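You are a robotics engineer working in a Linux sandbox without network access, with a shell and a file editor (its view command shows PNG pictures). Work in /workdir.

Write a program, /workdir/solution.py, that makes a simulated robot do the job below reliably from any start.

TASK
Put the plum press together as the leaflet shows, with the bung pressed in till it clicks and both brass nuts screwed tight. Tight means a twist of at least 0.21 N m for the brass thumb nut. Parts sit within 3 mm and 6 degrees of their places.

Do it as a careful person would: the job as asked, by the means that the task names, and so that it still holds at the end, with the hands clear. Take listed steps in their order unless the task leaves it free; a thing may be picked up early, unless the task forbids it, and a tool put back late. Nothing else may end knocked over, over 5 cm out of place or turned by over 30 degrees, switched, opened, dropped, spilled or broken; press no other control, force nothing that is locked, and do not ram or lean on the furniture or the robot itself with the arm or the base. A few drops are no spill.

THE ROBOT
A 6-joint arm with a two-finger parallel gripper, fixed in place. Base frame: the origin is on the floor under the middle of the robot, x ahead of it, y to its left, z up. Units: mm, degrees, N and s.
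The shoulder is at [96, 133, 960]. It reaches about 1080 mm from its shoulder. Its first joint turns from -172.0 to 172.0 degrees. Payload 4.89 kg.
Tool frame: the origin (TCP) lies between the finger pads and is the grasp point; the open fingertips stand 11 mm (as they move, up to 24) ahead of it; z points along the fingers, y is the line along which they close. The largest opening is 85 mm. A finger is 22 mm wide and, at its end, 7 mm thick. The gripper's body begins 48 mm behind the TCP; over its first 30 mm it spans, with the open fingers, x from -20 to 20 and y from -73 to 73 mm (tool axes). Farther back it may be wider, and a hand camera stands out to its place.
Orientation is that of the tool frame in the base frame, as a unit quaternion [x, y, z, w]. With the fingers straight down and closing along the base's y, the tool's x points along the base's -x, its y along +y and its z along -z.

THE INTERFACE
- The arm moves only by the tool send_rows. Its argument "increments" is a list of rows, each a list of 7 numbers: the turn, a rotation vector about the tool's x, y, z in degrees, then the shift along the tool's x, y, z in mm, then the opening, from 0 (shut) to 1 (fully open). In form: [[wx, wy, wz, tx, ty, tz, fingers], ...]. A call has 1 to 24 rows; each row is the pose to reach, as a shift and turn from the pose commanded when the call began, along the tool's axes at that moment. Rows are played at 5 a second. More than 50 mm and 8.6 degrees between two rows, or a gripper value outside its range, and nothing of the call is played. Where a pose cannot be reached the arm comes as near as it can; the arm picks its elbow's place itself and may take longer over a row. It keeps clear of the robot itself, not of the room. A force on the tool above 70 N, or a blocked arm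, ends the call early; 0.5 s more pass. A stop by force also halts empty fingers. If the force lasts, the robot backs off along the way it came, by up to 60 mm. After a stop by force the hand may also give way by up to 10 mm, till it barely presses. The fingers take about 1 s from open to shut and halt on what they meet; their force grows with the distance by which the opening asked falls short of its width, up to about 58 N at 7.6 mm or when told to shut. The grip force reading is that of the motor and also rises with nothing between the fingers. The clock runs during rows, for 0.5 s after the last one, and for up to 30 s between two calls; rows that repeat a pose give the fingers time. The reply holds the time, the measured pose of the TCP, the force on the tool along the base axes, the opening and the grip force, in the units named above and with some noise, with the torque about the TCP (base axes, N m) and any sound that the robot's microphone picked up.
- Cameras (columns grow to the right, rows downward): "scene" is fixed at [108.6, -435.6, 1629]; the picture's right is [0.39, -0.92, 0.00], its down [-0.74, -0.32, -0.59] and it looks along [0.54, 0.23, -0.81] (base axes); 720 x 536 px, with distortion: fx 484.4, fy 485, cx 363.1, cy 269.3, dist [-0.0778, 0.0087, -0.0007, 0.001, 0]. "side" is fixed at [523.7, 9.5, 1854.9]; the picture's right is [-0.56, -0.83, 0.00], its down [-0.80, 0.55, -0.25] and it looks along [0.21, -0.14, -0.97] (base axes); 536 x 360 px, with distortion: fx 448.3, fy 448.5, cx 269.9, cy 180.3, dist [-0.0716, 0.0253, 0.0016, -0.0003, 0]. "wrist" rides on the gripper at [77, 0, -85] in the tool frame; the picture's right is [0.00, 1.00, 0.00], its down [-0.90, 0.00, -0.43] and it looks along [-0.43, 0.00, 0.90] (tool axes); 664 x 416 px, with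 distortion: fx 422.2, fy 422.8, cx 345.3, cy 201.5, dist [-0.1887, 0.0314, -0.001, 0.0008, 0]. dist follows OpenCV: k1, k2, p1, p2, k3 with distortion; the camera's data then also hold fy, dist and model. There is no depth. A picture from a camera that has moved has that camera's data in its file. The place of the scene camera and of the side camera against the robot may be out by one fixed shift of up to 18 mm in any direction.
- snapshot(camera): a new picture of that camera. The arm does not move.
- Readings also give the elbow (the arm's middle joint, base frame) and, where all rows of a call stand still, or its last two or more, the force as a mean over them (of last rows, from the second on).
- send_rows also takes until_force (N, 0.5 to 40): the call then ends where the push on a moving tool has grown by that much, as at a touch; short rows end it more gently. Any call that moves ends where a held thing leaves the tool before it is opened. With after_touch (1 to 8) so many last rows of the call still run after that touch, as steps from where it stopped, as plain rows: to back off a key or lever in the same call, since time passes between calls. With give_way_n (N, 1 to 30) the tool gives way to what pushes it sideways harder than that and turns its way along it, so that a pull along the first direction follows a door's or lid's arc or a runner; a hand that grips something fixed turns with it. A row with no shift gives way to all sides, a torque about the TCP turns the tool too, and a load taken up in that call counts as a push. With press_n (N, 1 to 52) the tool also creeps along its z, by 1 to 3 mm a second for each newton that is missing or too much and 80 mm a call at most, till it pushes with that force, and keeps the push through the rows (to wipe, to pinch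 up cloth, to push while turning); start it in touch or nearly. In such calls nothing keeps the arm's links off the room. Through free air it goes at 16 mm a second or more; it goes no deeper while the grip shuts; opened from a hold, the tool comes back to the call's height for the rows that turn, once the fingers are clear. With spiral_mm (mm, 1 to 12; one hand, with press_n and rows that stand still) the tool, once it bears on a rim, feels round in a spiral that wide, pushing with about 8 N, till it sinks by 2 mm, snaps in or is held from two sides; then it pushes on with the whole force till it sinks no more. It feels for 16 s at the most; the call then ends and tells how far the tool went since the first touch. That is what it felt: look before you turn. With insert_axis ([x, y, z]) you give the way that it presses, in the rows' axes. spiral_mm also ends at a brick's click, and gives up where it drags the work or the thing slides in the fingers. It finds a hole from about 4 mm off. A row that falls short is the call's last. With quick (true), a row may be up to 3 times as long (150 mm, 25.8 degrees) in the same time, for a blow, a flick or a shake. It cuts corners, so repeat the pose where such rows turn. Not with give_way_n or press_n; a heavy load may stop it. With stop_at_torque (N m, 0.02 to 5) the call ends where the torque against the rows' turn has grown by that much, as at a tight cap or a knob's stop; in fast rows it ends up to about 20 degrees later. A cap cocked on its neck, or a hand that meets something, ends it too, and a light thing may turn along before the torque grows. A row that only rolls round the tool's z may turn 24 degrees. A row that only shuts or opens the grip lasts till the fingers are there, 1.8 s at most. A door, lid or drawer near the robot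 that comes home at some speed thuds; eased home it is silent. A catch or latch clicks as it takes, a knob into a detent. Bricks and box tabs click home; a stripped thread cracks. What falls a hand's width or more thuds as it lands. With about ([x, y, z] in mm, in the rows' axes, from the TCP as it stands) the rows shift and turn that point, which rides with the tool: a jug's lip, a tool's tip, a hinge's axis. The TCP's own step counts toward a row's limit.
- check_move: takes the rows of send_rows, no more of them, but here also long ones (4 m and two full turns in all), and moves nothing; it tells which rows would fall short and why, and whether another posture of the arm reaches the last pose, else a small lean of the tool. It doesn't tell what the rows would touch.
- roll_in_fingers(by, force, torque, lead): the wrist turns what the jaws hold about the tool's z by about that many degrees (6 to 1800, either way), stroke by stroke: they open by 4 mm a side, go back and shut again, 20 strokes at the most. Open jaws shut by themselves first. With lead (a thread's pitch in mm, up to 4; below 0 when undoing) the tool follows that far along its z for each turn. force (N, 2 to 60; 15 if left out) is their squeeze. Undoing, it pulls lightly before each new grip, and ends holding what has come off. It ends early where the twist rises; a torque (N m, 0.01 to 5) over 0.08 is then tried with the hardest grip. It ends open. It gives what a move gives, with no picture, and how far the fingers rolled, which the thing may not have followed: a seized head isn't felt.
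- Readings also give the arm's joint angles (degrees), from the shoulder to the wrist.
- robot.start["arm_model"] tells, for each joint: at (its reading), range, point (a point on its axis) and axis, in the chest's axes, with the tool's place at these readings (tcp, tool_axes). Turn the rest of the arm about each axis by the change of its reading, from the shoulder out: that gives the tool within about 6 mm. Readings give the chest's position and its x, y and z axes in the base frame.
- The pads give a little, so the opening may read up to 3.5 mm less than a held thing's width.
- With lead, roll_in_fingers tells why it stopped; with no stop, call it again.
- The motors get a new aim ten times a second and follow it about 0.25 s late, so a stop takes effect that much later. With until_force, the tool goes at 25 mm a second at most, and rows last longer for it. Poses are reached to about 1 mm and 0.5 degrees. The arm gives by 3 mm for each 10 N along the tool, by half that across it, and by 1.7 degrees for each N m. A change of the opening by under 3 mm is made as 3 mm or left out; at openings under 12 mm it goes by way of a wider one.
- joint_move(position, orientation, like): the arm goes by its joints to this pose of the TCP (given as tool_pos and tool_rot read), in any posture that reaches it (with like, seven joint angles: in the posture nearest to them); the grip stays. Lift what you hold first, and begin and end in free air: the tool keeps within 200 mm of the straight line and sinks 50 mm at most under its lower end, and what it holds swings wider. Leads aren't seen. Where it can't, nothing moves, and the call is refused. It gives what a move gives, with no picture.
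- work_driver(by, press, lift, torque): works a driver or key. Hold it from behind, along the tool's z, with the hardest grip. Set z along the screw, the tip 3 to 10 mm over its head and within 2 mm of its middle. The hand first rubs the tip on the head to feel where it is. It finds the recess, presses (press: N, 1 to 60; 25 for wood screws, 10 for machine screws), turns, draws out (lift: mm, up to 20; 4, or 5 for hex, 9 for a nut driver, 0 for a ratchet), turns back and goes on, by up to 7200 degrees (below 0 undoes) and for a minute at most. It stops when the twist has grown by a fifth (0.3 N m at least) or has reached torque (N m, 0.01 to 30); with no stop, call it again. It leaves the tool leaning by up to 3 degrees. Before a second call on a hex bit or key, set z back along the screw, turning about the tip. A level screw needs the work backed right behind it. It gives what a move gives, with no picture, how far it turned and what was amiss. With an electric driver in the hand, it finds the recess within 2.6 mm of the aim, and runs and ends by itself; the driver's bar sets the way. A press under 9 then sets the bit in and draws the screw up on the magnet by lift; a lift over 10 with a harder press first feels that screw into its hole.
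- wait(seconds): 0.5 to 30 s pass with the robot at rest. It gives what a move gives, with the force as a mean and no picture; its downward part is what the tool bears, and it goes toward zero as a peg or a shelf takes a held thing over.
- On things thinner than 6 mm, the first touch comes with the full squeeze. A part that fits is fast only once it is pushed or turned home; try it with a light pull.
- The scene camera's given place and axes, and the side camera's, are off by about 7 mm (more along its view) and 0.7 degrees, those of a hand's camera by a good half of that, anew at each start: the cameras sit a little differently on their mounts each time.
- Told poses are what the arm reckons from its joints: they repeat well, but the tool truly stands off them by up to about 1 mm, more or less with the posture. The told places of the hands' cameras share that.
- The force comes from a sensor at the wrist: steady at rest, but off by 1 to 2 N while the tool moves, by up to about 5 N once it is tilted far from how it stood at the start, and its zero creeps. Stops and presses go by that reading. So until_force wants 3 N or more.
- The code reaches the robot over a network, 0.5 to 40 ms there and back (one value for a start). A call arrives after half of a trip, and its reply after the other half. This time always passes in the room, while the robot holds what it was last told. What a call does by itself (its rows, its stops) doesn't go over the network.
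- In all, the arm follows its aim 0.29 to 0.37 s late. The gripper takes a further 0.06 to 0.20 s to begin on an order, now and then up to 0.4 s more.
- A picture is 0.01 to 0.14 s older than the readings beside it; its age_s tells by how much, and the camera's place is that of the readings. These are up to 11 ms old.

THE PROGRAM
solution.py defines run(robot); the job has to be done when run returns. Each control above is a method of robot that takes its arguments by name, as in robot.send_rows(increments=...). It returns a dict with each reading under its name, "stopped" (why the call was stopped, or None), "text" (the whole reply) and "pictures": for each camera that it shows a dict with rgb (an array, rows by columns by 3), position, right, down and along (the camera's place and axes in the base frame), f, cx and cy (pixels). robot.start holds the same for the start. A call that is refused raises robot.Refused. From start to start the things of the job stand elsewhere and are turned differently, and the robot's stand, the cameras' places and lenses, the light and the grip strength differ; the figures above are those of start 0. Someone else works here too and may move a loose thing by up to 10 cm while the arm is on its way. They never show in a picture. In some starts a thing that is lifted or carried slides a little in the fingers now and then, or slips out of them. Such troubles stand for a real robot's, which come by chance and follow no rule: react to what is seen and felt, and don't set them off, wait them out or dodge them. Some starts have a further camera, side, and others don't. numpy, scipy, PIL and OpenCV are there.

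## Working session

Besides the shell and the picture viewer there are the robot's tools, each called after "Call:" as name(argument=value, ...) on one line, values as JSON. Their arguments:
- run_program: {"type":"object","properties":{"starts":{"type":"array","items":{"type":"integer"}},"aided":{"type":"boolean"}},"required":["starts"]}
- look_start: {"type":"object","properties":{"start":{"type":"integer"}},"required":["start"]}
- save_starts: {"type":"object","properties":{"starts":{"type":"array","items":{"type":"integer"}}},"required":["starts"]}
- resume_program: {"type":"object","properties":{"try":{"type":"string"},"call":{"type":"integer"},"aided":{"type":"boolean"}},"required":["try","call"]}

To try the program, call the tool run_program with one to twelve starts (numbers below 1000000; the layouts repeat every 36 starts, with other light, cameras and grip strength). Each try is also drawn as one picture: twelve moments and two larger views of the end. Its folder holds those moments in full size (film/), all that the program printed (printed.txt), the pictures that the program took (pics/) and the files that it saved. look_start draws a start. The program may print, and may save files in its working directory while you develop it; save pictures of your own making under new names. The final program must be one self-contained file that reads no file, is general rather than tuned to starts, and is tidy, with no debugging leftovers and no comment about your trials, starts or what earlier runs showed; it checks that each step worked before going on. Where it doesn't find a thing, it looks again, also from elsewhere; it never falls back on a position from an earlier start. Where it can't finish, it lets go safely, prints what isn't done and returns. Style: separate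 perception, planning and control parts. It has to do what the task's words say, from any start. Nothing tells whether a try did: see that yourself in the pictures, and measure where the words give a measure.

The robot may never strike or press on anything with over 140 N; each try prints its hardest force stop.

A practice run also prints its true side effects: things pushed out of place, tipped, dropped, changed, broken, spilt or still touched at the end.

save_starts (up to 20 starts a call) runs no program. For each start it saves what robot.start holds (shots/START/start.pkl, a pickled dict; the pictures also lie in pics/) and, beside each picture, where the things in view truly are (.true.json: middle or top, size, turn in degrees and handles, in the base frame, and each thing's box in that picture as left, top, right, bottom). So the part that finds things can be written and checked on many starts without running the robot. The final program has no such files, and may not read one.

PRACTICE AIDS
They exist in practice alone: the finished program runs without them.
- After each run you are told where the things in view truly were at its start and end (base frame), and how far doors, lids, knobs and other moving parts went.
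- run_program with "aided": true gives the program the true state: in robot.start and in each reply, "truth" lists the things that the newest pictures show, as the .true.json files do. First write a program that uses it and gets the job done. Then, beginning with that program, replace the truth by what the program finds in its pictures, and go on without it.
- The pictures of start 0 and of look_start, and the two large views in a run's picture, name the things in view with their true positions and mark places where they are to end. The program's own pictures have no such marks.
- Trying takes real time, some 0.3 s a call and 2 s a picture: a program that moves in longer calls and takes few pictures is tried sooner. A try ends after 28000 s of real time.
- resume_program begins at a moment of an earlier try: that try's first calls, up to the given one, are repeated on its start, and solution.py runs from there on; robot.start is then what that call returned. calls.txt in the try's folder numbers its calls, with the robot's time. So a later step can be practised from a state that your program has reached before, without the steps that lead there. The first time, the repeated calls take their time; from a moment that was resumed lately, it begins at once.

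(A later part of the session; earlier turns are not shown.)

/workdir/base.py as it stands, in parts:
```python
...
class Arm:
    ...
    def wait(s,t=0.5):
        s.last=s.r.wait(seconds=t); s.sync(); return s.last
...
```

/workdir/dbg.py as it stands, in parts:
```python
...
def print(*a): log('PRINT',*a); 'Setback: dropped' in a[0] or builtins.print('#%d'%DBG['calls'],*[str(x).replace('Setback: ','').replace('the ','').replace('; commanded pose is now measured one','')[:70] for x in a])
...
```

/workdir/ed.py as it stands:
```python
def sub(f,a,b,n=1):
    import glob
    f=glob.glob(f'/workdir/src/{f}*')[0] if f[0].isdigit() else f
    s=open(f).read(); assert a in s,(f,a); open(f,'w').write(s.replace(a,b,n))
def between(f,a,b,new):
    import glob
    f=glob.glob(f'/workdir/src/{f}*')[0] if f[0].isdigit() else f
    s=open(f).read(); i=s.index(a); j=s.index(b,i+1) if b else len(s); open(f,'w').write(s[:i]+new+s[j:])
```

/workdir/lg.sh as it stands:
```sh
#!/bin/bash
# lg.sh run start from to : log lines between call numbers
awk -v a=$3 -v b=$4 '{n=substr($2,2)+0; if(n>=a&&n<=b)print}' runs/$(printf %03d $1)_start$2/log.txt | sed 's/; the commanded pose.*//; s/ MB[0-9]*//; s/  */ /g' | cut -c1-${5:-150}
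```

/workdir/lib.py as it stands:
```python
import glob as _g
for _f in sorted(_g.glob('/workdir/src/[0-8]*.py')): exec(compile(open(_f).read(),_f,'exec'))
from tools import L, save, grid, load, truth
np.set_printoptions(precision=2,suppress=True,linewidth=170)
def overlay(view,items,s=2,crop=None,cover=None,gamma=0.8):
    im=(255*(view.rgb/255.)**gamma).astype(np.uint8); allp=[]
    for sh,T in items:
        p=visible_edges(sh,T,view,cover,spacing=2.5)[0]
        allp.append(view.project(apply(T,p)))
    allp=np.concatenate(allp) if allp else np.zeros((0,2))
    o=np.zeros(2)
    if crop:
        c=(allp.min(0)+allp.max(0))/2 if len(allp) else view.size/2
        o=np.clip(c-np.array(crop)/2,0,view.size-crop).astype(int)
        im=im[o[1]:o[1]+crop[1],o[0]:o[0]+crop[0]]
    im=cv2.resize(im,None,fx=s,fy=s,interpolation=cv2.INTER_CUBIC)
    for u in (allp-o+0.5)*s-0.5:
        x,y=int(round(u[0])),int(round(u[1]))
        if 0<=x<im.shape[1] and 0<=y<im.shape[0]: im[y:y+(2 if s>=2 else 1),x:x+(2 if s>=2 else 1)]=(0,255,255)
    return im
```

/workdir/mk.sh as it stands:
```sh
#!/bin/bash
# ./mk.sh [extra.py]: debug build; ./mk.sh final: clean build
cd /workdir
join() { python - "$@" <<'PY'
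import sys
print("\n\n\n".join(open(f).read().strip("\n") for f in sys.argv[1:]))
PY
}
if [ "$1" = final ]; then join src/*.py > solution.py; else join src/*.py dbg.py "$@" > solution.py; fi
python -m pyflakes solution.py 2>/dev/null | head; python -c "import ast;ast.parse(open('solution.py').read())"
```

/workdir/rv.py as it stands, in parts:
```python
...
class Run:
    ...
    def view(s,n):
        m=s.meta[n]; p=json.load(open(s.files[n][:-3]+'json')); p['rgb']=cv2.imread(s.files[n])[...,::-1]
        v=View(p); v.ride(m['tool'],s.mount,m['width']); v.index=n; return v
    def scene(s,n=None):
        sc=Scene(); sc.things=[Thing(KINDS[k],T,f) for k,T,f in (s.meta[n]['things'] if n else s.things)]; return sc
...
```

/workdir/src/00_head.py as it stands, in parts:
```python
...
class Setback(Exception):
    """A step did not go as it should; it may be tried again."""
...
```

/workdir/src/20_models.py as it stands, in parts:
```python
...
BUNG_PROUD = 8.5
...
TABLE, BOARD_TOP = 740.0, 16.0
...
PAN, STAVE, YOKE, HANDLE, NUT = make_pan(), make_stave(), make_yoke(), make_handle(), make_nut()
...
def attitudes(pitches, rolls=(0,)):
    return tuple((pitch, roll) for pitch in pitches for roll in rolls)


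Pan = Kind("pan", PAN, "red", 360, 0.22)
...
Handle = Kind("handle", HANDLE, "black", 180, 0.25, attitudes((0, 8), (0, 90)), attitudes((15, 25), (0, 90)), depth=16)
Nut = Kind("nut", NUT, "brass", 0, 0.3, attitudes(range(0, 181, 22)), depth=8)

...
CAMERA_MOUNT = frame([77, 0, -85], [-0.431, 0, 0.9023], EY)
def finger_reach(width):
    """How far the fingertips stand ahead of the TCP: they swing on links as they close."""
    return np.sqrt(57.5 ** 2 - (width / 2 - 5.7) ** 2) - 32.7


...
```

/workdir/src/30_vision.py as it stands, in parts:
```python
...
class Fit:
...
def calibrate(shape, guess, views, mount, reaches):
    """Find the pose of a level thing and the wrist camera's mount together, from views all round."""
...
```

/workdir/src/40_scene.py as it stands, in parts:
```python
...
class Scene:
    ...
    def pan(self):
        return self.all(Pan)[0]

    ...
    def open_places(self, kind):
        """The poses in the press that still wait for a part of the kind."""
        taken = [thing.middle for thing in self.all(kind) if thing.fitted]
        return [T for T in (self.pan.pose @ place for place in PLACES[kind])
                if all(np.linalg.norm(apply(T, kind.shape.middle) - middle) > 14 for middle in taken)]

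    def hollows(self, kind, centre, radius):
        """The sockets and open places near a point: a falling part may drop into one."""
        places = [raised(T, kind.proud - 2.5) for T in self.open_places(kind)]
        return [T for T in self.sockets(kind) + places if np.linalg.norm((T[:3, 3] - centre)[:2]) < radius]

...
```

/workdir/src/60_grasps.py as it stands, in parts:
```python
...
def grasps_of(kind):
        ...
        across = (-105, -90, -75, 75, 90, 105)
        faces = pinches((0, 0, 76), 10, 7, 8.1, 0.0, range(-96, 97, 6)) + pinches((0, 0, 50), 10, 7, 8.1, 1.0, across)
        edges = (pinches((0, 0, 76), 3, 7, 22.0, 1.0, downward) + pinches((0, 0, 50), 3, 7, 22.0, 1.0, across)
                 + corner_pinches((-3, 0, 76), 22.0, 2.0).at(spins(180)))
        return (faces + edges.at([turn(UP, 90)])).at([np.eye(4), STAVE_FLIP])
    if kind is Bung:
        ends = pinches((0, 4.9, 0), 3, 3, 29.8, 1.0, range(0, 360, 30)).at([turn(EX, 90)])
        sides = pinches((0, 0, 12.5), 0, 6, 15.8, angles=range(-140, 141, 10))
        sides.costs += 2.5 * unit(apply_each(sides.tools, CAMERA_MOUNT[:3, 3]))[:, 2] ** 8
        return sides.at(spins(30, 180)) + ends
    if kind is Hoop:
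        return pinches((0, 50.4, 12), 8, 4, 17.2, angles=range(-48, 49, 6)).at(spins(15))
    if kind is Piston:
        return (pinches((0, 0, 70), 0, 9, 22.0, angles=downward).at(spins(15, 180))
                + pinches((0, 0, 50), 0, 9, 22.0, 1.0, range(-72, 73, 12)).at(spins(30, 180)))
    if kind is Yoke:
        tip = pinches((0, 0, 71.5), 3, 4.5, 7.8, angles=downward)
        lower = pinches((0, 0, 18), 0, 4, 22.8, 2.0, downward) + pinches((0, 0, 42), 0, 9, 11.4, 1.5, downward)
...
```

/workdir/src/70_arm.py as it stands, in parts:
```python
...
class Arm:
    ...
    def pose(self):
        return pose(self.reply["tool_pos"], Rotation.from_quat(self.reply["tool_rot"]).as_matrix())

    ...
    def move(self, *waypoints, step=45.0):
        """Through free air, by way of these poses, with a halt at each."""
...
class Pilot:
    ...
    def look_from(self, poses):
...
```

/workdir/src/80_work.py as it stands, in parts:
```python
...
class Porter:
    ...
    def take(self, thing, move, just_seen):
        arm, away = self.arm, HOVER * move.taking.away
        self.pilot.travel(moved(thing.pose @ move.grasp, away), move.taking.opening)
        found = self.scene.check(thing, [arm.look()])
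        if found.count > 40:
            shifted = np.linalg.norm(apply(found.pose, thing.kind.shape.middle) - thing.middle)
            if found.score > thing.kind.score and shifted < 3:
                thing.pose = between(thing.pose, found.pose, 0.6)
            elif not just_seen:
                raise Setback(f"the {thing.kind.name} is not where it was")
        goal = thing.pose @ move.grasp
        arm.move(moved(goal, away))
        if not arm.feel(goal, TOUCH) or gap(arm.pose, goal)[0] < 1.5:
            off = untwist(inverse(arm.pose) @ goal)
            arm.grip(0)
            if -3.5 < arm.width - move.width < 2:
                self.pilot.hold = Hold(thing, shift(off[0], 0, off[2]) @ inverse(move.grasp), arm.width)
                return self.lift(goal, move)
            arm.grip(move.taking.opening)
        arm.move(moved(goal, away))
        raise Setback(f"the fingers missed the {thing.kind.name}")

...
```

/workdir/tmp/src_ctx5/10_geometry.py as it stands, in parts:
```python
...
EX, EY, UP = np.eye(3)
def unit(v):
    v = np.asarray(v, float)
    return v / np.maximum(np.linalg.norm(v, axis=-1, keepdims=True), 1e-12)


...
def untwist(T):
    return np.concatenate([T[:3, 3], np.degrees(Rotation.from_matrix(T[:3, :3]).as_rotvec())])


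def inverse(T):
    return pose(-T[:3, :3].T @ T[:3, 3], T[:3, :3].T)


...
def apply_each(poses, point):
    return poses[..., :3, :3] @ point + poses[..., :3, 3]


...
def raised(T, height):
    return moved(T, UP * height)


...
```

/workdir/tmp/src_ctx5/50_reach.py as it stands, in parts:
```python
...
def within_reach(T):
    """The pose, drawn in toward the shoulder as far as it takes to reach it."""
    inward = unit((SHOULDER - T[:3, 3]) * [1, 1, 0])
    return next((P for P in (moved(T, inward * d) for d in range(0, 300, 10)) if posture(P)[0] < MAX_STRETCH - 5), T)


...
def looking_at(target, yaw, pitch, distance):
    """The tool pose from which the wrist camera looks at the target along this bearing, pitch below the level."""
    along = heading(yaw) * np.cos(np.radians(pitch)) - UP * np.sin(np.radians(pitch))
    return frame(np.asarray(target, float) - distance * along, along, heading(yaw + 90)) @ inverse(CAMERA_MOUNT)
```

```bash
cd /workdir; ./lg.sh 19 28 330 420 170 | head -70
```

```text
 665.1 #330 cand stave v 325,327,330 (0.12 n79 743.1 -69.1 752.3 y153 t92) (0.07 n214 821.1 -97.8 777.9 y167 t75) (0.08 n87 810.4 -91.4 751.8 y-138 t83) 11.5s
 691.2 #338 check rack v 334,336,338 0.56 n1017 [ 0.4 0.2 0. 0. 0. -0.1]
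 691.2 #338 check tray v 334,336,338 0.55 n523 [-0.5 0.3 0. 0. -0. 0.1]
 691.2 #338 cand stave v 332,334,336,338 (0.66 n101 704.8 -144.4 759.0 y81 t0) (0.61 n111 710.7 -172.9 759.5 y119 t0) (0.44 n184 655.5 -53.6 753.0 y93 t90) 105.3s
 730.3 #344 cand stave v 340,342,344 (0.55 n273 740.8 -49.7 752.1 y63 t90) (0.55 n273 656.0 -56.0 751.6 y67 t90) (0.42 n268 754.0 -48.7 752.2 y59 t90) 7.4s
 745.9 #350 pan v 346,348,350 0.48 n2370 [-0.2 -0. ] 0.0
 745.9 #350 check stave v 346,348,350 0.55 n97 [-0.4 0.4 -0.3 0.2 0.3 -0.3]
 745.9 #350 check stave v 346,348,350 0.56 n109 [ 0.1 0.2 0.1 -0.2 -0.1 0.5]
 745.9 #350 check stave v 346,348,350 0.51 n78 [-0.3 0.4 -0.3 -0.5 0. -0.7]
 745.9 #350 check stave v 346,348,350 0.63 n87 [ 0.5 -0.1 0. 0.6 -0.2 -0.7]
 745.9 #350 check stave v 346,348,350 0.59 n110 [-0. 0.2 -0.3 -0.4 0.2 0.4]
 745.9 #350 check stave v 346,348,350 0.67 n100 [-0.3 -0.3 -0. 0.2 0.3 0.7]
 745.9 #350 check stave v 346,348,350 0.63 n103 [ 0.5 0.1 0.3 0.1 -0.3 0.2]
 745.9 #350 check stave v 346,348,350 0.70 n105 [ 0. -0.4 -0.1 -0.2 0.1 0.3]
 745.9 #350 check stave v 346,348,350 0.49 n80 [-0.2 -0.1 -0.2 0.2 0.2 0.2]
 745.9 #350 PLAN stave [698. -53. 752.] t90 rest [805. 51. 787.] w8 lean 42/48 acc 1.6/0.0 8s
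 759.3 #353 check stave v 353 0.41 n78 [-0.4 -0.1 -0. 0. 0.1 -0.5]
 764.4 #356 grip w 7.9 F [-1. -0.7 0.1]
 773.1 #360 held stave v 360 0.69 n32 [ 0.9 0.1 0.1 -0.2 -2.9 0.8] w7.9
 775.7 #363 held stave v 363 0.76 n34 [ 0.2 0. -0.1 -0.1 -2.1 -0.2] w7.9
 776.8 #364 PRINT Setback: the stave has slid in the fingers, or the pan has moved.
 776.8 #364 PLAN stave [804. 50. 809.] t2 rest [805. 51. 787.] w8 lean 51/53 acc 0.0/0.0 1s
 778.5 #366 held stave v 366 0.73 n39 [ 0.3 -0.1 -0.2 0.2 -3.4 0.7] w7.9
 780.9 #369 held stave v 369 0.72 n40 [ 0.3 0.1 -0.1 -0.2 -2.2 -0.3] w7.9
 781.9 #370 PRINT Setback: the stave has slid in the fingers, or the pan has moved.
 781.9 #370 PLAN stave [804. 50. 809.] t2 rest [805. 51. 787.] w8 lean 56/59 acc 0.0/0.0 1s
 783.7 #372 held stave v 372 0.65 n48 [ 0.2 -0.1 -0. 0.1 -5.1 0.6] w7.9
 783.7 #372 PRINT Setback: the stave has slid in the fingers, or the pan has moved.
 783.7 #372 PLAN stave [803. 49. 827.] t5 rest [805. 51. 787.] w8 lean 59/64 acc 0.0/0.0 1s
 786.0 #374 held stave v 374 0.45 n46 [-0.1 -0. 0.1 0. 0.7 0.2] w7.9
 788.4 #377 held stave v 377 0.58 n42 [ 0.4 -0. -0.2 0.1 -2.9 0.3] w7.9
 791.1 #379 touch [ 0.2 -0. 13.1] F [ 1.1 -1.7 1.1]
 792.5 #380 touch [ 0.2 -0.3 15.8] F [ 1.8 -0.7 1.5]
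 792.5 #381 ! None ['the tool went since the first touch: [-0.7, 0.6, -1.6]']
 809.7 #381 press 10 {'rows': 3, 'spiral_mm': 2} [789. 36.7 837.2] F [ 1.6 -2.6 7.4] w 7.9
 813.2 #386 held stave v 386 0.50 n44 [ 0.4 -0.1 -0.3 0.2 -3.5 0.7] w7.9
 814.2 #387 PRINT Setback: the stave has slid in the fingers, or the pan has moved.
 814.2 #387 PLAN stave [804. 50. 809.] t3 rest [818. 46. 767.] w8 lean 66/21 acc 0.0/0.0 28s
 846.6 #389 held stave v 389 0.40 n54 [-3. 0.2 7.5 -0.6 -2.5 -3.9] w7.9
 846.6 #389 PRINT Setback: the stave has slid in the fingers, or the pan has moved.
 849.4 #391 touch [ 0.5 0.2 82.7] F [-0.8 -0.5 -0.6]
 851.8 #393 PRINT Setback: the stave has to be taken anew.
 861.8 #400 cand stave v 396,398,400 (0.65 n258 818.7 104.2 767.6 y28 t90) (0.65 n258 822.6 19.2 767.3 y32 t90) (0.52 n257 818.3 113.1 767.6 y17 t90) 5.3s
 861.8 #400 PLAN stave [821. 62. 767.] t90 rest [805. 51. 787.] w8 lean 48/42 acc 0.2/0.0 12s
 884.6 #403 check stave v 403 0.79 n144 [-0.4 0.2 0. 0.1 0. 0.2]
 889.5 #406 grip w 7.9 F [ 0.2 0. -0.6]
 896.7 #409 held stave v 409 0.59 n129 [-0.2 0.1 -0. -0. -0.1 0.2] w7.9
 899.2 #412 held stave v 412 0.63 n127 [-0. -0. -0.1 -0. 0.5 -0. ] w7.9
 902.0 #414 touch [-0. -0.2 13.2] F [ 0.4 -0.3 0.8]
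```

```bash
cd /workdir; ./lg.sh 19 35 470 530 170 | head -70
```

```text
 982.4 #470 held nut v 470 0.72 n115 [ 0.1 0. -0.1 -0.1 0.3 -0.2] w26.8
 982.4 #470 pan v 470 0.53 n976 [-0.1 -0. ] 0.0
 985.4 #472 touch [0.1 0.6 5.7] F [-0.6 0.6 1.7]
 986.8 #473 touch [0.1 0.6 8.6] F [-0.1 0.3 1.7]
 986.8 #474 ! None ['the tool went since the first touch: [-0.8, -0.7, 0.0]']
1004.0 #474 press 10 {'rows': 3, 'spiral_mm': 2} [ 645. -370.6 918.5] F [ 4.7 -2.2 7.3] w 26.8
1007.9 #479 held nut v 479 0.70 n109 [-0.1 -0. 0.1 0.1 0.3 -0. ] w26.8
1007.9 #479 pan v 479 0.53 n968 [-2.2 0.1] -1.0
1017.5 #485 pan v 481,483,485 0.47 n1982 [-2.7 0.1] -1.1
1025.8 #488 touch [0.3 0.7 5.8] F [-0.1 -0.1 1.9]
1027.1 #489 touch [0.3 0.7 8.8] F [-0.3 0.4 2.7]
1027.1 #490 ! None ['the tool went since the first touch: [-1.9, -2.9, 0.0]']
1044.4 #490 press 10 {'rows': 3, 'spiral_mm': 2} [ 639.5 -371.5 918.3] F [-7.5 3.4 9.4] w 26.8
1047.3 #494 held nut v 494 0.74 n107 [-0. 0.1 -0. -0. 0.2 0.2] w26.8
1047.3 #494 pan v 494 0.51 n976 [-1.8 -2.8] 0.5
1057.3 #500 pan v 496,498,500 0.50 n1989 [-2.1 -3.2] 0.4
1064.7 #502 touch [0. 0.2 8. ] F [-0.7 0.3 1.6]
1064.7 #503 ! None ['the tool went since the first touch: [-1.8, -10.6, -1.3]']
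1081.6 #503 press 10 {'rows': 3, 'spiral_mm': 5} [ 637.8 -382.9 919.3] F [-1.5 -1.4 6. ] w 26.8
1082.8 #504 touch [-0.7 -0.9 11.6] F [-0.4 0.2 1.7]
1082.8 #505 ! stopped in row 3: it sank and bears again, or is held from two sides
1087.9 #505 press 10 {'rows': 3, 'spiral_mm': 2} [ 635.5 -383.1 919.1] F [-4.4 0.4 1.6] w 26.8
1092.8 #510 PRINT Setback: the nut does not go down to its place.
1092.8 #510 PLAN nut [ 650. -356. 921.] t0 final [ 752. -212. 906.] w27 lean 41/41 acc 0.0/0.0 1s
1102.2 #513 held nut v 513 0.77 n126 [ 0.1 0. 1.6 0.2 -13.4 0.2] w26.8
1102.2 #513 pan v 513 0.06 n930 [0.3 1.2] 0.5
1111.0 #519 pan v 515,517,519 0.06 n1920 [-0.4 -2.3] -0.3
1111.0 #519 pan v 515,517,519 0.12 n1782 [-16.7 -44.5] 6.0
1111.0 #519 pan v 515,517,519 0.13 n1872 [-29.4 -40.9] 0.4
1111.0 #519 pan v 515,517,519 0.12 n1829 [-15.5 -43.1] -174.3
1111.0 #519 pan v 515,517,519 0.12 n1815 [-14.6 -42.7] -12.5
1111.0 #519 pan v 515,517,519 0.12 n1916 [-29.4 -41. ] -179.7
1111.0 #519 pan v 515,517,519 0.10 n1842 [-24.6 -53. ] -174.5
1111.0 #519 pan v 515,517,519 0.07 n1899 [-24.8 -52.8] -39.6
1111.0 #519 pan v 515,517,519 0.09 n1824 [-15. -44.8] -91.2
1111.0 #519 PRINT Setback: the pan is not to be seen.
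1111.0 #519 PLAN nut [ 751. -214. 944.] t13 rest [864. -11. 770.] w27 lean 41/35 acc 0.0/0.0 2s
1124.7 #521 held nut v 521 0.66 n129 [-0.8 0. 1. 0.1 -0.8 0.2] w26.8
1128.0 #524 held nut v 524 0.59 n128 [-0.3 -0. 0.3 0. -0.1 -0.1] w26.8
```

```bash
cd /workdir; ls runs/019_start35 runs/019_start35/film | head -40; sed -n 500,515p runs/019_start35/calls.txt | cut -c1-260
```

```text
runs/019_start35:
calls.txt
film
film.png
log.txt
meta.pkl
pics
printed.txt
solution.py

runs/019_start35/film:
00_0s.png
01_59s.png
02_104s.png
03_191s.png
04_269s.png
05_375s.png
06_514s.png
07_710s.png
08_976s.png
09_1264s.png
10_1407s.png
11_1586s.png
500 1057.3 s snapshot
501 1063.0 s send_rows
502 1064.7 s send_rows
503 1081.6 s send_rows
504 1082.8 s send_rows
505 1087.9 s send_rows
506 1089.0 s send_rows
507 1089.9 s send_rows
508 1091.0 s send_rows
509 1091.9 s send_rows
510 1092.8 s send_rows
511 1099.7 s send_rows
512 1102.2 s send_rows
513 1102.2 s snapshot
514 1104.8 s send_rows
515 1104.8 s snapshot
```

```bash
cd /workdir; cp solution.py tmp/solution_019.py; cat > solution.py <<'E'
import numpy as np
from scipy.spatial.transform import Rotation
def run(robot):
    r=robot.start; print(r['text'][-600:])
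    R=Rotation.from_quat(r['tool_rot']).as_matrix(); up=R[2]
    for k in range(6):
        r=robot.send_rows(increments=[[0,0,0,*map(float,up*4),0]]*2); r=robot.wait(seconds=0.5)
        print(r['tool_pos'],r['force'],r['torque'],r['gripper_width'])
    robot.snapshot(camera='wrist'); robot.snapshot(camera='scene')
E
```

```text
(no output)
```

Call:
resume_program(try="019_start35", call=505)

```text
start 35: the program ran to its end; ended at 1101 s after 14 calls; force stops 0; side effects: press nut is still touched; picture: runs/020_start35/film.png
truly, at the start (base frame, mm): plum press pan middle [720.0, -297.0, 823.0], turned 57.0 degrees; press stave middle [767.0, -1.0, 786.0], turned -128.0 degrees; press stave middle [733.0, -44.0, 786.0], turned -128.0 degrees; press stave middle [806.0, -31.0, 786.0], turned -128.0 degrees; press stave middle [772.0, -75.0, 786.0], turned -128.0 degrees; press stave middle [846.0, -62.0, 786.0], turned -128.0 degrees; press stave middle [812.0, -106.0, 786.0], turned -128.0 degrees; press stave middle [885.0, -93.0, 786.0], turned -128.0 degrees; press stave middle [851.0, -136.0, 786.0], turned -128.0 degrees; press stave middle [924.0, -124.0, 786.0], turned -128.0 degrees; press stave middle [891.0, -167.0, 786.0], turned -128.0 degrees; press hoop middle [1035.0, -17.0, 760.0], turned 27.0 degrees; press piston middle [892.0, 36.0, 797.0], turned 28.0 degrees; press yoke middle [509.0, -467.0, 812.0], turned -135.0 degrees; press handle middle [456.0, -414.0, 764.0], turned -135.0 degrees; brass thumb nut middle [509.0, -274.0, 753.0], turned -41.0 degrees
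truly, at the end (base frame, mm): plum press pan middle [707.0, -308.0, 832.0], turned 56.0 degrees; press stave middle [727.0, -270.0, 805.0], turned 128.0 degrees; press stave middle [703.0, -254.0, 806.0], turned 164.0 degrees; press stave middle [651.0, -274.0, 810.0], turned 56.0 degrees; press stave middle [674.0, -256.0, 808.0], turned -160.0 degrees; press stave middle [707.0, -343.0, 812.0], turned -160.0 degrees; press stave middle [729.0, -325.0, 809.0], turned 56.0 degrees; press stave middle [737.0, -298.0, 807.0], turned 92.0 degrees; press stave middle [678.0, -344.0, 814.0], turned 164.0 degrees; press stave middle [654.0, -329.0, 814.0], turned 128.0 degrees; press stave middle [644.0, -301.0, 813.0], turned 92.0 degrees; press hoop middle [693.0, -297.0, 847.0], turned 2.0 degrees; press piston middle [691.0, -300.0, 808.0], turned -4.0 degrees; press yoke middle [697.0, -292.0, 912.0], turned -123.0 degrees; press handle middle [456.0, -414.0, 764.0], turned -135.0 degrees; brass thumb nut middle [647.0, -367.0, 924.0], turned -102.0 degrees
383.3, 919.2]
tool_rot: [0.827, 0.432, 0.316, -0.173]
force: [-4.4, 0.4, 1.6]
mean force: [-0.93, -1.15, 7.52]
torque: [-0.01, 0.06, 0.03]
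gripper_width: 26.8
gripper_force: 58.9
joint angles: [-57.8, 36.1, 0.0, 79.6, 95.4, 52.0, 60.0]
elbow: [198.8, -207.8, 1303.1]
joints allow a turn about the tool's z of: [110.0, -230.0]
the tool went since the first touch: [-2.3, -0.2, 0.0]
chest position: [-0.2, -0.1, 959.9]
chest axes: [[1.0, 0.0, 0.0001], [0.0, 1.0, 0.0], [-0.0001, 0.0, 1.0]]
stopped in row 3: it sank and bears again, or is held from two sides; the commanded pose is now the measured one
[635.8, -383.2, 919.3] [-2.6, -1.1, -8.5] [-0.12, 0.1, 0.04] 26.8
[638.0, -381.8, 922.3] [0.9, 2.7, -18.0] [-0.34, 0.39, -0.02] 26.8
[638.4, -380.9, 925.0] [2.4, 4.4, -21.5] [-0.27, 0.25, -0.08] 26.8
[638.1, -380.8, 929.9] [1.7, 4.2, -21.7] [-0.29, 0.22, -0.13] 26.8
[638.5, -380.9, 933.8] [2.8, 4.4, -21.7] [-0.28, 0.37, -0.03] 26.8
[637.5, -381.1, 937.0] [2.0, 3.6, -21.7] [-0.31, 0.28, -0.1] 26.8
```

```bash
cd /workdir; ./mk.sh; for d in runs/01[4-9]_start*; do [ -f $d/log.txt ] && grep -n -i "left the tool\|leaves the tool\|slipped\|held thing\|no longer" $d/log.txt | head -5 | sed "s|^|$d |" | cut -c1-190; done | head -50
```

```text
runs/017_start3 152: 546.4 #301    ! stopped in row 5: the held thing left the tool; the commanded pose is now the measured one ['heard: thud']
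runs/017_start3 153: 548.2 #301 PRINT Setback: the arm was stopped: stopped in row 5: the held thing left the tool; the commanded pose is now the measured one.
runs/017_start3 160: 604.8 #329    ! stopped in row 14: the held thing left the tool; the commanded pose is now the measured one ['heard: thud']
runs/017_start3 161: 608.3 #329 PRINT Setback: the arm was stopped: stopped in row 14: the held thing left the tool; the commanded pose is now the measured one.
runs/017_start3 185: 713.7 #391    ! stopped in row 6: the held thing left the tool; the commanded pose is now the measured one ['heard: thud']
runs/017_start9 211: 905.7 #497    ! stopped in row 15: the held thing left the tool; the commanded pose is now the measured one ['heard: thud']
runs/017_start9 212: 909.4 #497 PRINT Setback: the arm was stopped: stopped in row 15: the held thing left the tool; the commanded pose is now the measured one.
runs/018_start23 229: 888.9 #505    ! stopped in row 14: the held thing left the tool; the commanded pose is now the measured one ['heard: thud']
runs/018_start23 230: 892.6 #505 PRINT Setback: the arm was stopped: stopped in row 14: the held thing left the tool; the commanded pose is now the measured one.
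runs/018_start24 78: 327.4 #159    ! stopped in row 14: the held thing left the tool; the commanded pose is now the measured one []
runs/018_start24 79: 330.9 #159 PRINT Setback: the arm was stopped: stopped in row 14: the held thing left the tool; the commanded pose is now the measured one.
runs/018_start24 335:1231.9 #685    ! stopped in row 15: the held thing left the tool; the commanded pose is now the measured one ['heard: thud']
runs/018_start24 336:1235.5 #685 PRINT Setback: the arm was stopped: stopped in row 15: the held thing left the tool; the commanded pose is now the measured one.
runs/018_start24 343:1317.3 #714    ! stopped in row 7: the held thing left the tool; the commanded pose is now the measured one []
runs/018_start3 117: 449.9 #236    ! stopped in row 8: the held thing left the tool; the commanded pose is now the measured one ['heard: thud']
runs/018_start3 118: 452.1 #236 PRINT Setback: the arm was stopped: stopped in row 8: the held thing left the tool; the commanded pose is now the measured one.
runs/018_start3 151: 637.3 #327    ! stopped in row 4: the held thing left the tool; the commanded pose is now the measured one []
runs/018_start3 152: 638.7 #327 PRINT Setback: the arm was stopped: stopped in row 4: the held thing left the tool; the commanded pose is now the measured one.
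runs/018_start8 71: 307.7 #144    ! stopped in row 4: the held thing left the tool; the commanded pose is now the measured one []
runs/018_start8 72: 308.9 #144 PRINT Setback: the arm was stopped: stopped in row 4: the held thing left the tool; the commanded pose is now the measured one.
```

```bash
cd /workdir; export OMP_NUM_THREADS=1 OPENBLAS_NUM_THREADS=1; cp -r src tmp/src_ctx6; cat > tmp/e1.py <<'E'
import sys; sys.path.insert(0,'/workdir')
from ed import *
sub('20','attitudes(range(0, 181, 22)), depth=8)','attitudes(range(0, 181, 22)), depth=8, proud=4.5)')
sub('40','places = [raised(T, kind.proud - 2.5) for T in self.open_places(kind)]','places = [raised(T, BUNG_PROUD * (kind is Bung)) for T in self.open_places(kind)]')
sub('60','''        sides.costs += 2.5 * unit(apply_each(sides.tools, CAMERA_MOUNT[:3, 3]))[:, 2] ** 8
''','''        x, _, z = apply_each(np.linalg.inv(sides.tools), 1.6 * UP).T
        on_flange = (np.abs(x) < 13) & (z < finger_reach(15.8) + 2)
        sides.widths[on_flange] = 18.2
        sides.costs += on_flange + 2.5 * unit(apply_each(sides.tools, CAMERA_MOUNT[:3, 3]))[:, 2] ** 8
''')
sub('80','if -3.5 < arm.width - move.width < 2:','if -3.5 < arm.width - move.width < 3:')
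E
python tmp/e1.py; cat > tmp/t4.py <<'E'
import sys; sys.path.insert(0,'/workdir')
from rv import *
import glob
for d in sorted(glob.glob('/workdir/runs/01[789]_start*')):
    run,st=int(d.split('/')[-1][:3]),int(d.split('start')[-1])
    try: r=Run(run,st)
    except Exception as e: print(d,e); continue
    ns=sorted(r.meta)[:5]; V=[r.view(n) for n in ns]; T0=r.scene(ns[1]).pan.pose; out=[]
    for reaches in ((14,12,10,8,6,4,3,2,1.5,1.5),(24,20,17,14,12,10,8,6,4,3,2,1.5,1.5),(14,14,14,12,12,10,10,8,8,6,6,4,3,2,1.5,1.5),(30,24,20,20,17,17,14,14,12,10,8,6,4,3,2,1.5,1.5)):
        t0=time.time(); f,m=calibrate(PAN,T0,V,CAMERA_MOUNT,reaches); out.append('%.2f z%.1f'%(f.score,f.pose[2,3]))
    print(run,st,out,'%.1fs'%(time.time()-t0),flush=True)
E
python tmp/t4.py
```

```text
17 0 ['0.52 z740.1', '0.52 z740.1', '0.52 z740.1', '0.52 z740.1'] 1.0s
17 1 ['0.48 z739.9', '0.48 z739.9', '0.48 z739.9', '0.48 z739.9'] 0.9s
17 3 ['0.46 z739.9', '0.46 z739.9', '0.46 z739.9', '0.46 z739.9'] 0.8s
17 4 ['0.48 z740.2', '0.48 z740.2', '0.48 z740.2', '0.48 z740.2'] 1.0s
17 5 ['0.53 z739.4', '0.53 z739.4', '0.53 z739.4', '0.53 z739.4'] 1.0s
17 6 ['0.48 z740.5', '0.48 z740.5', '0.48 z740.5', '0.48 z740.5'] 1.1s
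17 7 ['0.43 z740.1', '0.43 z740.1', '0.43 z740.1', '0.43 z740.1'] 0.9s
17 9 ['0.52 z739.5', '0.52 z739.5', '0.52 z739.5', '0.52 z739.5'] 1.0s
18 10 ['0.55 z739.8', '0.55 z739.8', '0.55 z739.8', '0.55 z739.8'] 1.1s
18 11 ['0.53 z739.6', '0.53 z739.6', '0.53 z739.6', '0.53 z739.6'] 1.1s
18 19 ['0.49 z739.3', '0.48 z739.3', '0.49 z739.3', '0.49 z739.3'] 1.1s
18 23 ['0.56 z741.0', '0.56 z741.0', '0.56 z741.0', '0.56 z741.0'] 1.0s
18 24 ['0.55 z739.8', '0.55 z739.8', '0.55 z739.8', '0.55 z739.8'] 1.0s
18 3 ['0.46 z739.8', '0.46 z739.8', '0.46 z739.8', '0.46 z739.8'] 1.0s
18 7 ['0.43 z740.0', '0.43 z740.0', '0.43 z740.0', '0.43 z740.0'] 1.0s
18 8 ['0.43 z739.2', '0.43 z739.2', '0.43 z739.2', '0.43 z739.2'] 1.0s
19 27 ['0.54 z739.8', '0.54 z739.8', '0.54 z739.8', '0.54 z739.8'] 1.1s
19 28 ['0.49 z740.6', '0.49 z740.6', '0.49 z740.6', '0.49 z740.6'] 1.1s
19 29 ['0.60 z740.4', '0.60 z740.4', '0.60 z740.4', '0.60 z740.4'] 0.9s
19 30 ['0.54 z740.8', '0.54 z740.8', '0.54 z740.8', '0.54 z740.8'] 1.0s
19 31 ['0.31 z736.5', '0.53 z739.9', '0.53 z739.9', '0.53 z739.9'] 1.0s
19 33 ['0.45 z739.8', '0.45 z739.8', '0.45 z739.8', '0.45 z739.8'] 1.0s
19 34 ['0.55 z740.4', '0.55 z740.4', '0.55 z740.4', '0.55 z740.4'] 1.0s
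19 35 ['0.51 z739.3', '0.51 z739.3', '0.51 z739.3', '0.51 z739.3'] 1.0s
```

```bash
cd /workdir; export OMP_NUM_THREADS=1 OPENBLAS_NUM_THREADS=1; grep -n "DROP\|PLAN stave none\|no way" runs/019_start33/log.txt | head -8 | cut -c1-140; grep "cand stave" runs/019_start33/log.txt | tail -2 | cut -c1-200
```

```text
38: 213.5 #73 PRINT DROP bung [ 583. -395.  963.] r123
140: 618.2 #294 PRINT DROP stave [ 713. -234.  976.] r85
156: 707.5 #322 PLAN stave none 1s
166: 744.1 #340 PLAN stave none 1s
167: 744.1 #340 PRINT Setback: there is no way to move the stave.
169: 757.5 #347 PLAN stave none 1s
170: 757.5 #347 PRINT Setback: there is no way to move the stave.
172: 774.2 #353 PLAN stave none 1s
 959.9 #413 cand stave v 409,411,413 (0.51 n286 620.0 -228.3 743.9 y135 t90) (0.51 n286 679.8 -167.8 743.8 y-45 t90) (0.33 n287 611.3 -234.1 746.6 y133 t92) 7.6s MB314
 977.8 #419 cand stave v 415,417,419 (0.49 n289 620.0 -228.2 743.8 y135 t90) (0.45 n287 678.9 -167.5 747.9 y-45 t90) (0.24 n284 611.3 -232.7 751.8 y138 t90) 8.7s MB314
```

```bash
cd /workdir; export OMP_NUM_THREADS=1 OPENBLAS_NUM_THREADS=1; cat > tmp/e2.py <<'E'
import sys; sys.path.insert(0,'/workdir')
from ed import *
between('75','        for sights in (((-75','    def find_board','''        rounds = (((-75, 62, 320), (0, 42, 340), (75, 62, 320), (0, 85, 300)), ((-40, 75, 300), (40, 50, 340)))
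        for sights, score in zip(rounds, (1.7 * Pan.score, 1.3 * Pan.score)):
            views += self.pilot.look_from([within_reach(looking_at(target, ahead + yaw, pitch, distance))
                                           for yaw, pitch, distance in sights])
            found, mount = Fit(raised(pan.pose, TABLE - pan.pose[2, 3]), 0, 0), CAMERA_MOUNT
            for widest in (24, 14, 6):
                found, mount = calibrate(PAN, found.pose, views, mount, np.geomspace(widest, 1.5, 14))
            if found.score > score and len(views) > 3:
                pan.pose, self.arm.mount = found.pose, mount
                return views
        raise Setback("the pan's pictures do not agree")

''')
E
python tmp/e2.py; cat > tmp/t4.py <<'E'
import sys; sys.path.insert(0,'/workdir')
from rv import *
import glob
for d in sorted(glob.glob('/workdir/runs/01[789]_start*')):
    run,st=int(d.split('/')[-1][:3]),int(d.split('start')[-1])
    r=Run(run,st)
    ns=sorted(r.meta)[:5]; V=[r.view(n) for n in ns]; T0=r.scene(ns[1]).pan.pose; out=[]
    f0,m0=calibrate(PAN,T0,V,CAMERA_MOUNT,(24,20,17,14,12,10,8,6,4,3,2,1.5,1.5))
    f,m=Fit(T0,0,0),CAMERA_MOUNT
    for w in (24,14,6):
        f,m=calibrate(PAN,f.pose,V,m,np.geomspace(w,1.5,14)); out.append('%.2f z%.1f'%(f.score,f.pose[2,3]))
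    print(run,st,out,untwist(inverse(m0)@m),flush=True)
E
python tmp/t4.py; python rv.py 19 33 415 417 419 413 -s 1
```

```text
17 0 ['0.52 z740.1', '0.52 z740.1', '0.52 z740.1'] [ 0.   -0.    0.01 -0.   -0.    0.01]
17 1 ['0.48 z739.9', '0.48 z739.9', '0.48 z739.9'] [-0.   -0.    0.   -0.    0.   -0.01]
17 3 ['0.46 z739.9', '0.46 z739.9', '0.46 z739.9'] [-0.02 -0.01 -0.   -0.    0.   -0.01]
17 4 ['0.48 z740.2', '0.48 z740.2', '0.48 z740.2'] [-0.01  0.   -0.01 -0.    0.   -0.  ]
17 5 ['0.53 z739.4', '0.53 z739.4', '0.53 z739.4'] [ 0. -0.  0. -0. -0.  0.]
17 6 ['0.48 z740.5', '0.48 z740.5', '0.48 z740.5'] [ 0.01 -0.02  0.01 -0.   -0.   -0.  ]
17 7 ['0.43 z740.1', '0.43 z740.1', '0.43 z740.1'] [-0.02  0.01  0.    0.    0.   -0.01]
17 9 ['0.52 z739.5', '0.52 z739.5', '0.52 z739.5'] [-0.  0.  0.  0.  0. -0.]
18 10 ['0.55 z739.8', '0.55 z739.8', '0.55 z739.8'] [-0.01 -0.    0.   -0.    0.   -0.  ]
18 11 ['0.53 z739.6', '0.53 z739.6', '0.53 z739.6'] [-0.   -0.01  0.01 -0.    0.   -0.  ]
18 19 ['0.49 z739.3', '0.49 z739.3', '0.49 z739.3'] [-0.01  0.02 -0.01  0.    0.   -0.  ]
18 23 ['0.56 z741.0', '0.56 z741.0', '0.56 z741.0'] [ 0.  0. -0.  0. -0. -0.]
18 24 ['0.55 z739.8', '0.55 z739.8', '0.55 z739.8'] [ 0.  0. -0.  0. -0.  0.]
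18 3 ['0.46 z739.8', '0.46 z739.8', '0.46 z739.8'] [-0.02  0.    0.    0.    0.   -0.  ]
18 7 ['0.43 z740.0', '0.43 z740.0', '0.43 z740.0'] [-0.02  0.01 -0.02  0.    0.    0.  ]
18 8 ['0.43 z739.2', '0.43 z739.2', '0.43 z739.2'] [ 0.   -0.01  0.   -0.   -0.    0.02]
19 27 ['0.54 z739.8', '0.54 z739.8', '0.54 z739.8'] [-0.02  0.01 -0.01  0.    0.    0.  ]
19 28 ['0.49 z740.6', '0.49 z740.6', '0.49 z740.6'] [ 0.01  0.    0.    0.   -0.    0.01]
19 29 ['0.59 z740.4', '0.59 z740.4', '0.60 z740.4'] [-0.01  0.01 -0.01  0.    0.    0.  ]
19 30 ['0.54 z740.8', '0.54 z740.8', '0.54 z740.8'] [-0.01  0.    0.01  0.    0.   -0.02]
19 31 ['0.53 z739.9', '0.53 z739.9', '0.53 z739.9'] [-0.02  0.01 -0.    0.    0.   -0.01]
19 33 ['0.45 z739.8', '0.45 z739.8', '0.45 z739.8'] [ 0.02  0.   -0.03 -0.   -0.    0.03]
19 34 ['0.55 z740.4', '0.55 z740.4', '0.55 z740.4'] [-0.   -0.01  0.01 -0.    0.   -0.  ]
19 35 ['0.51 z739.3', '0.51 z739.3', '0.51 z739.3'] [-0.   -0.01  0.   -0.    0.   -0.  ]
```

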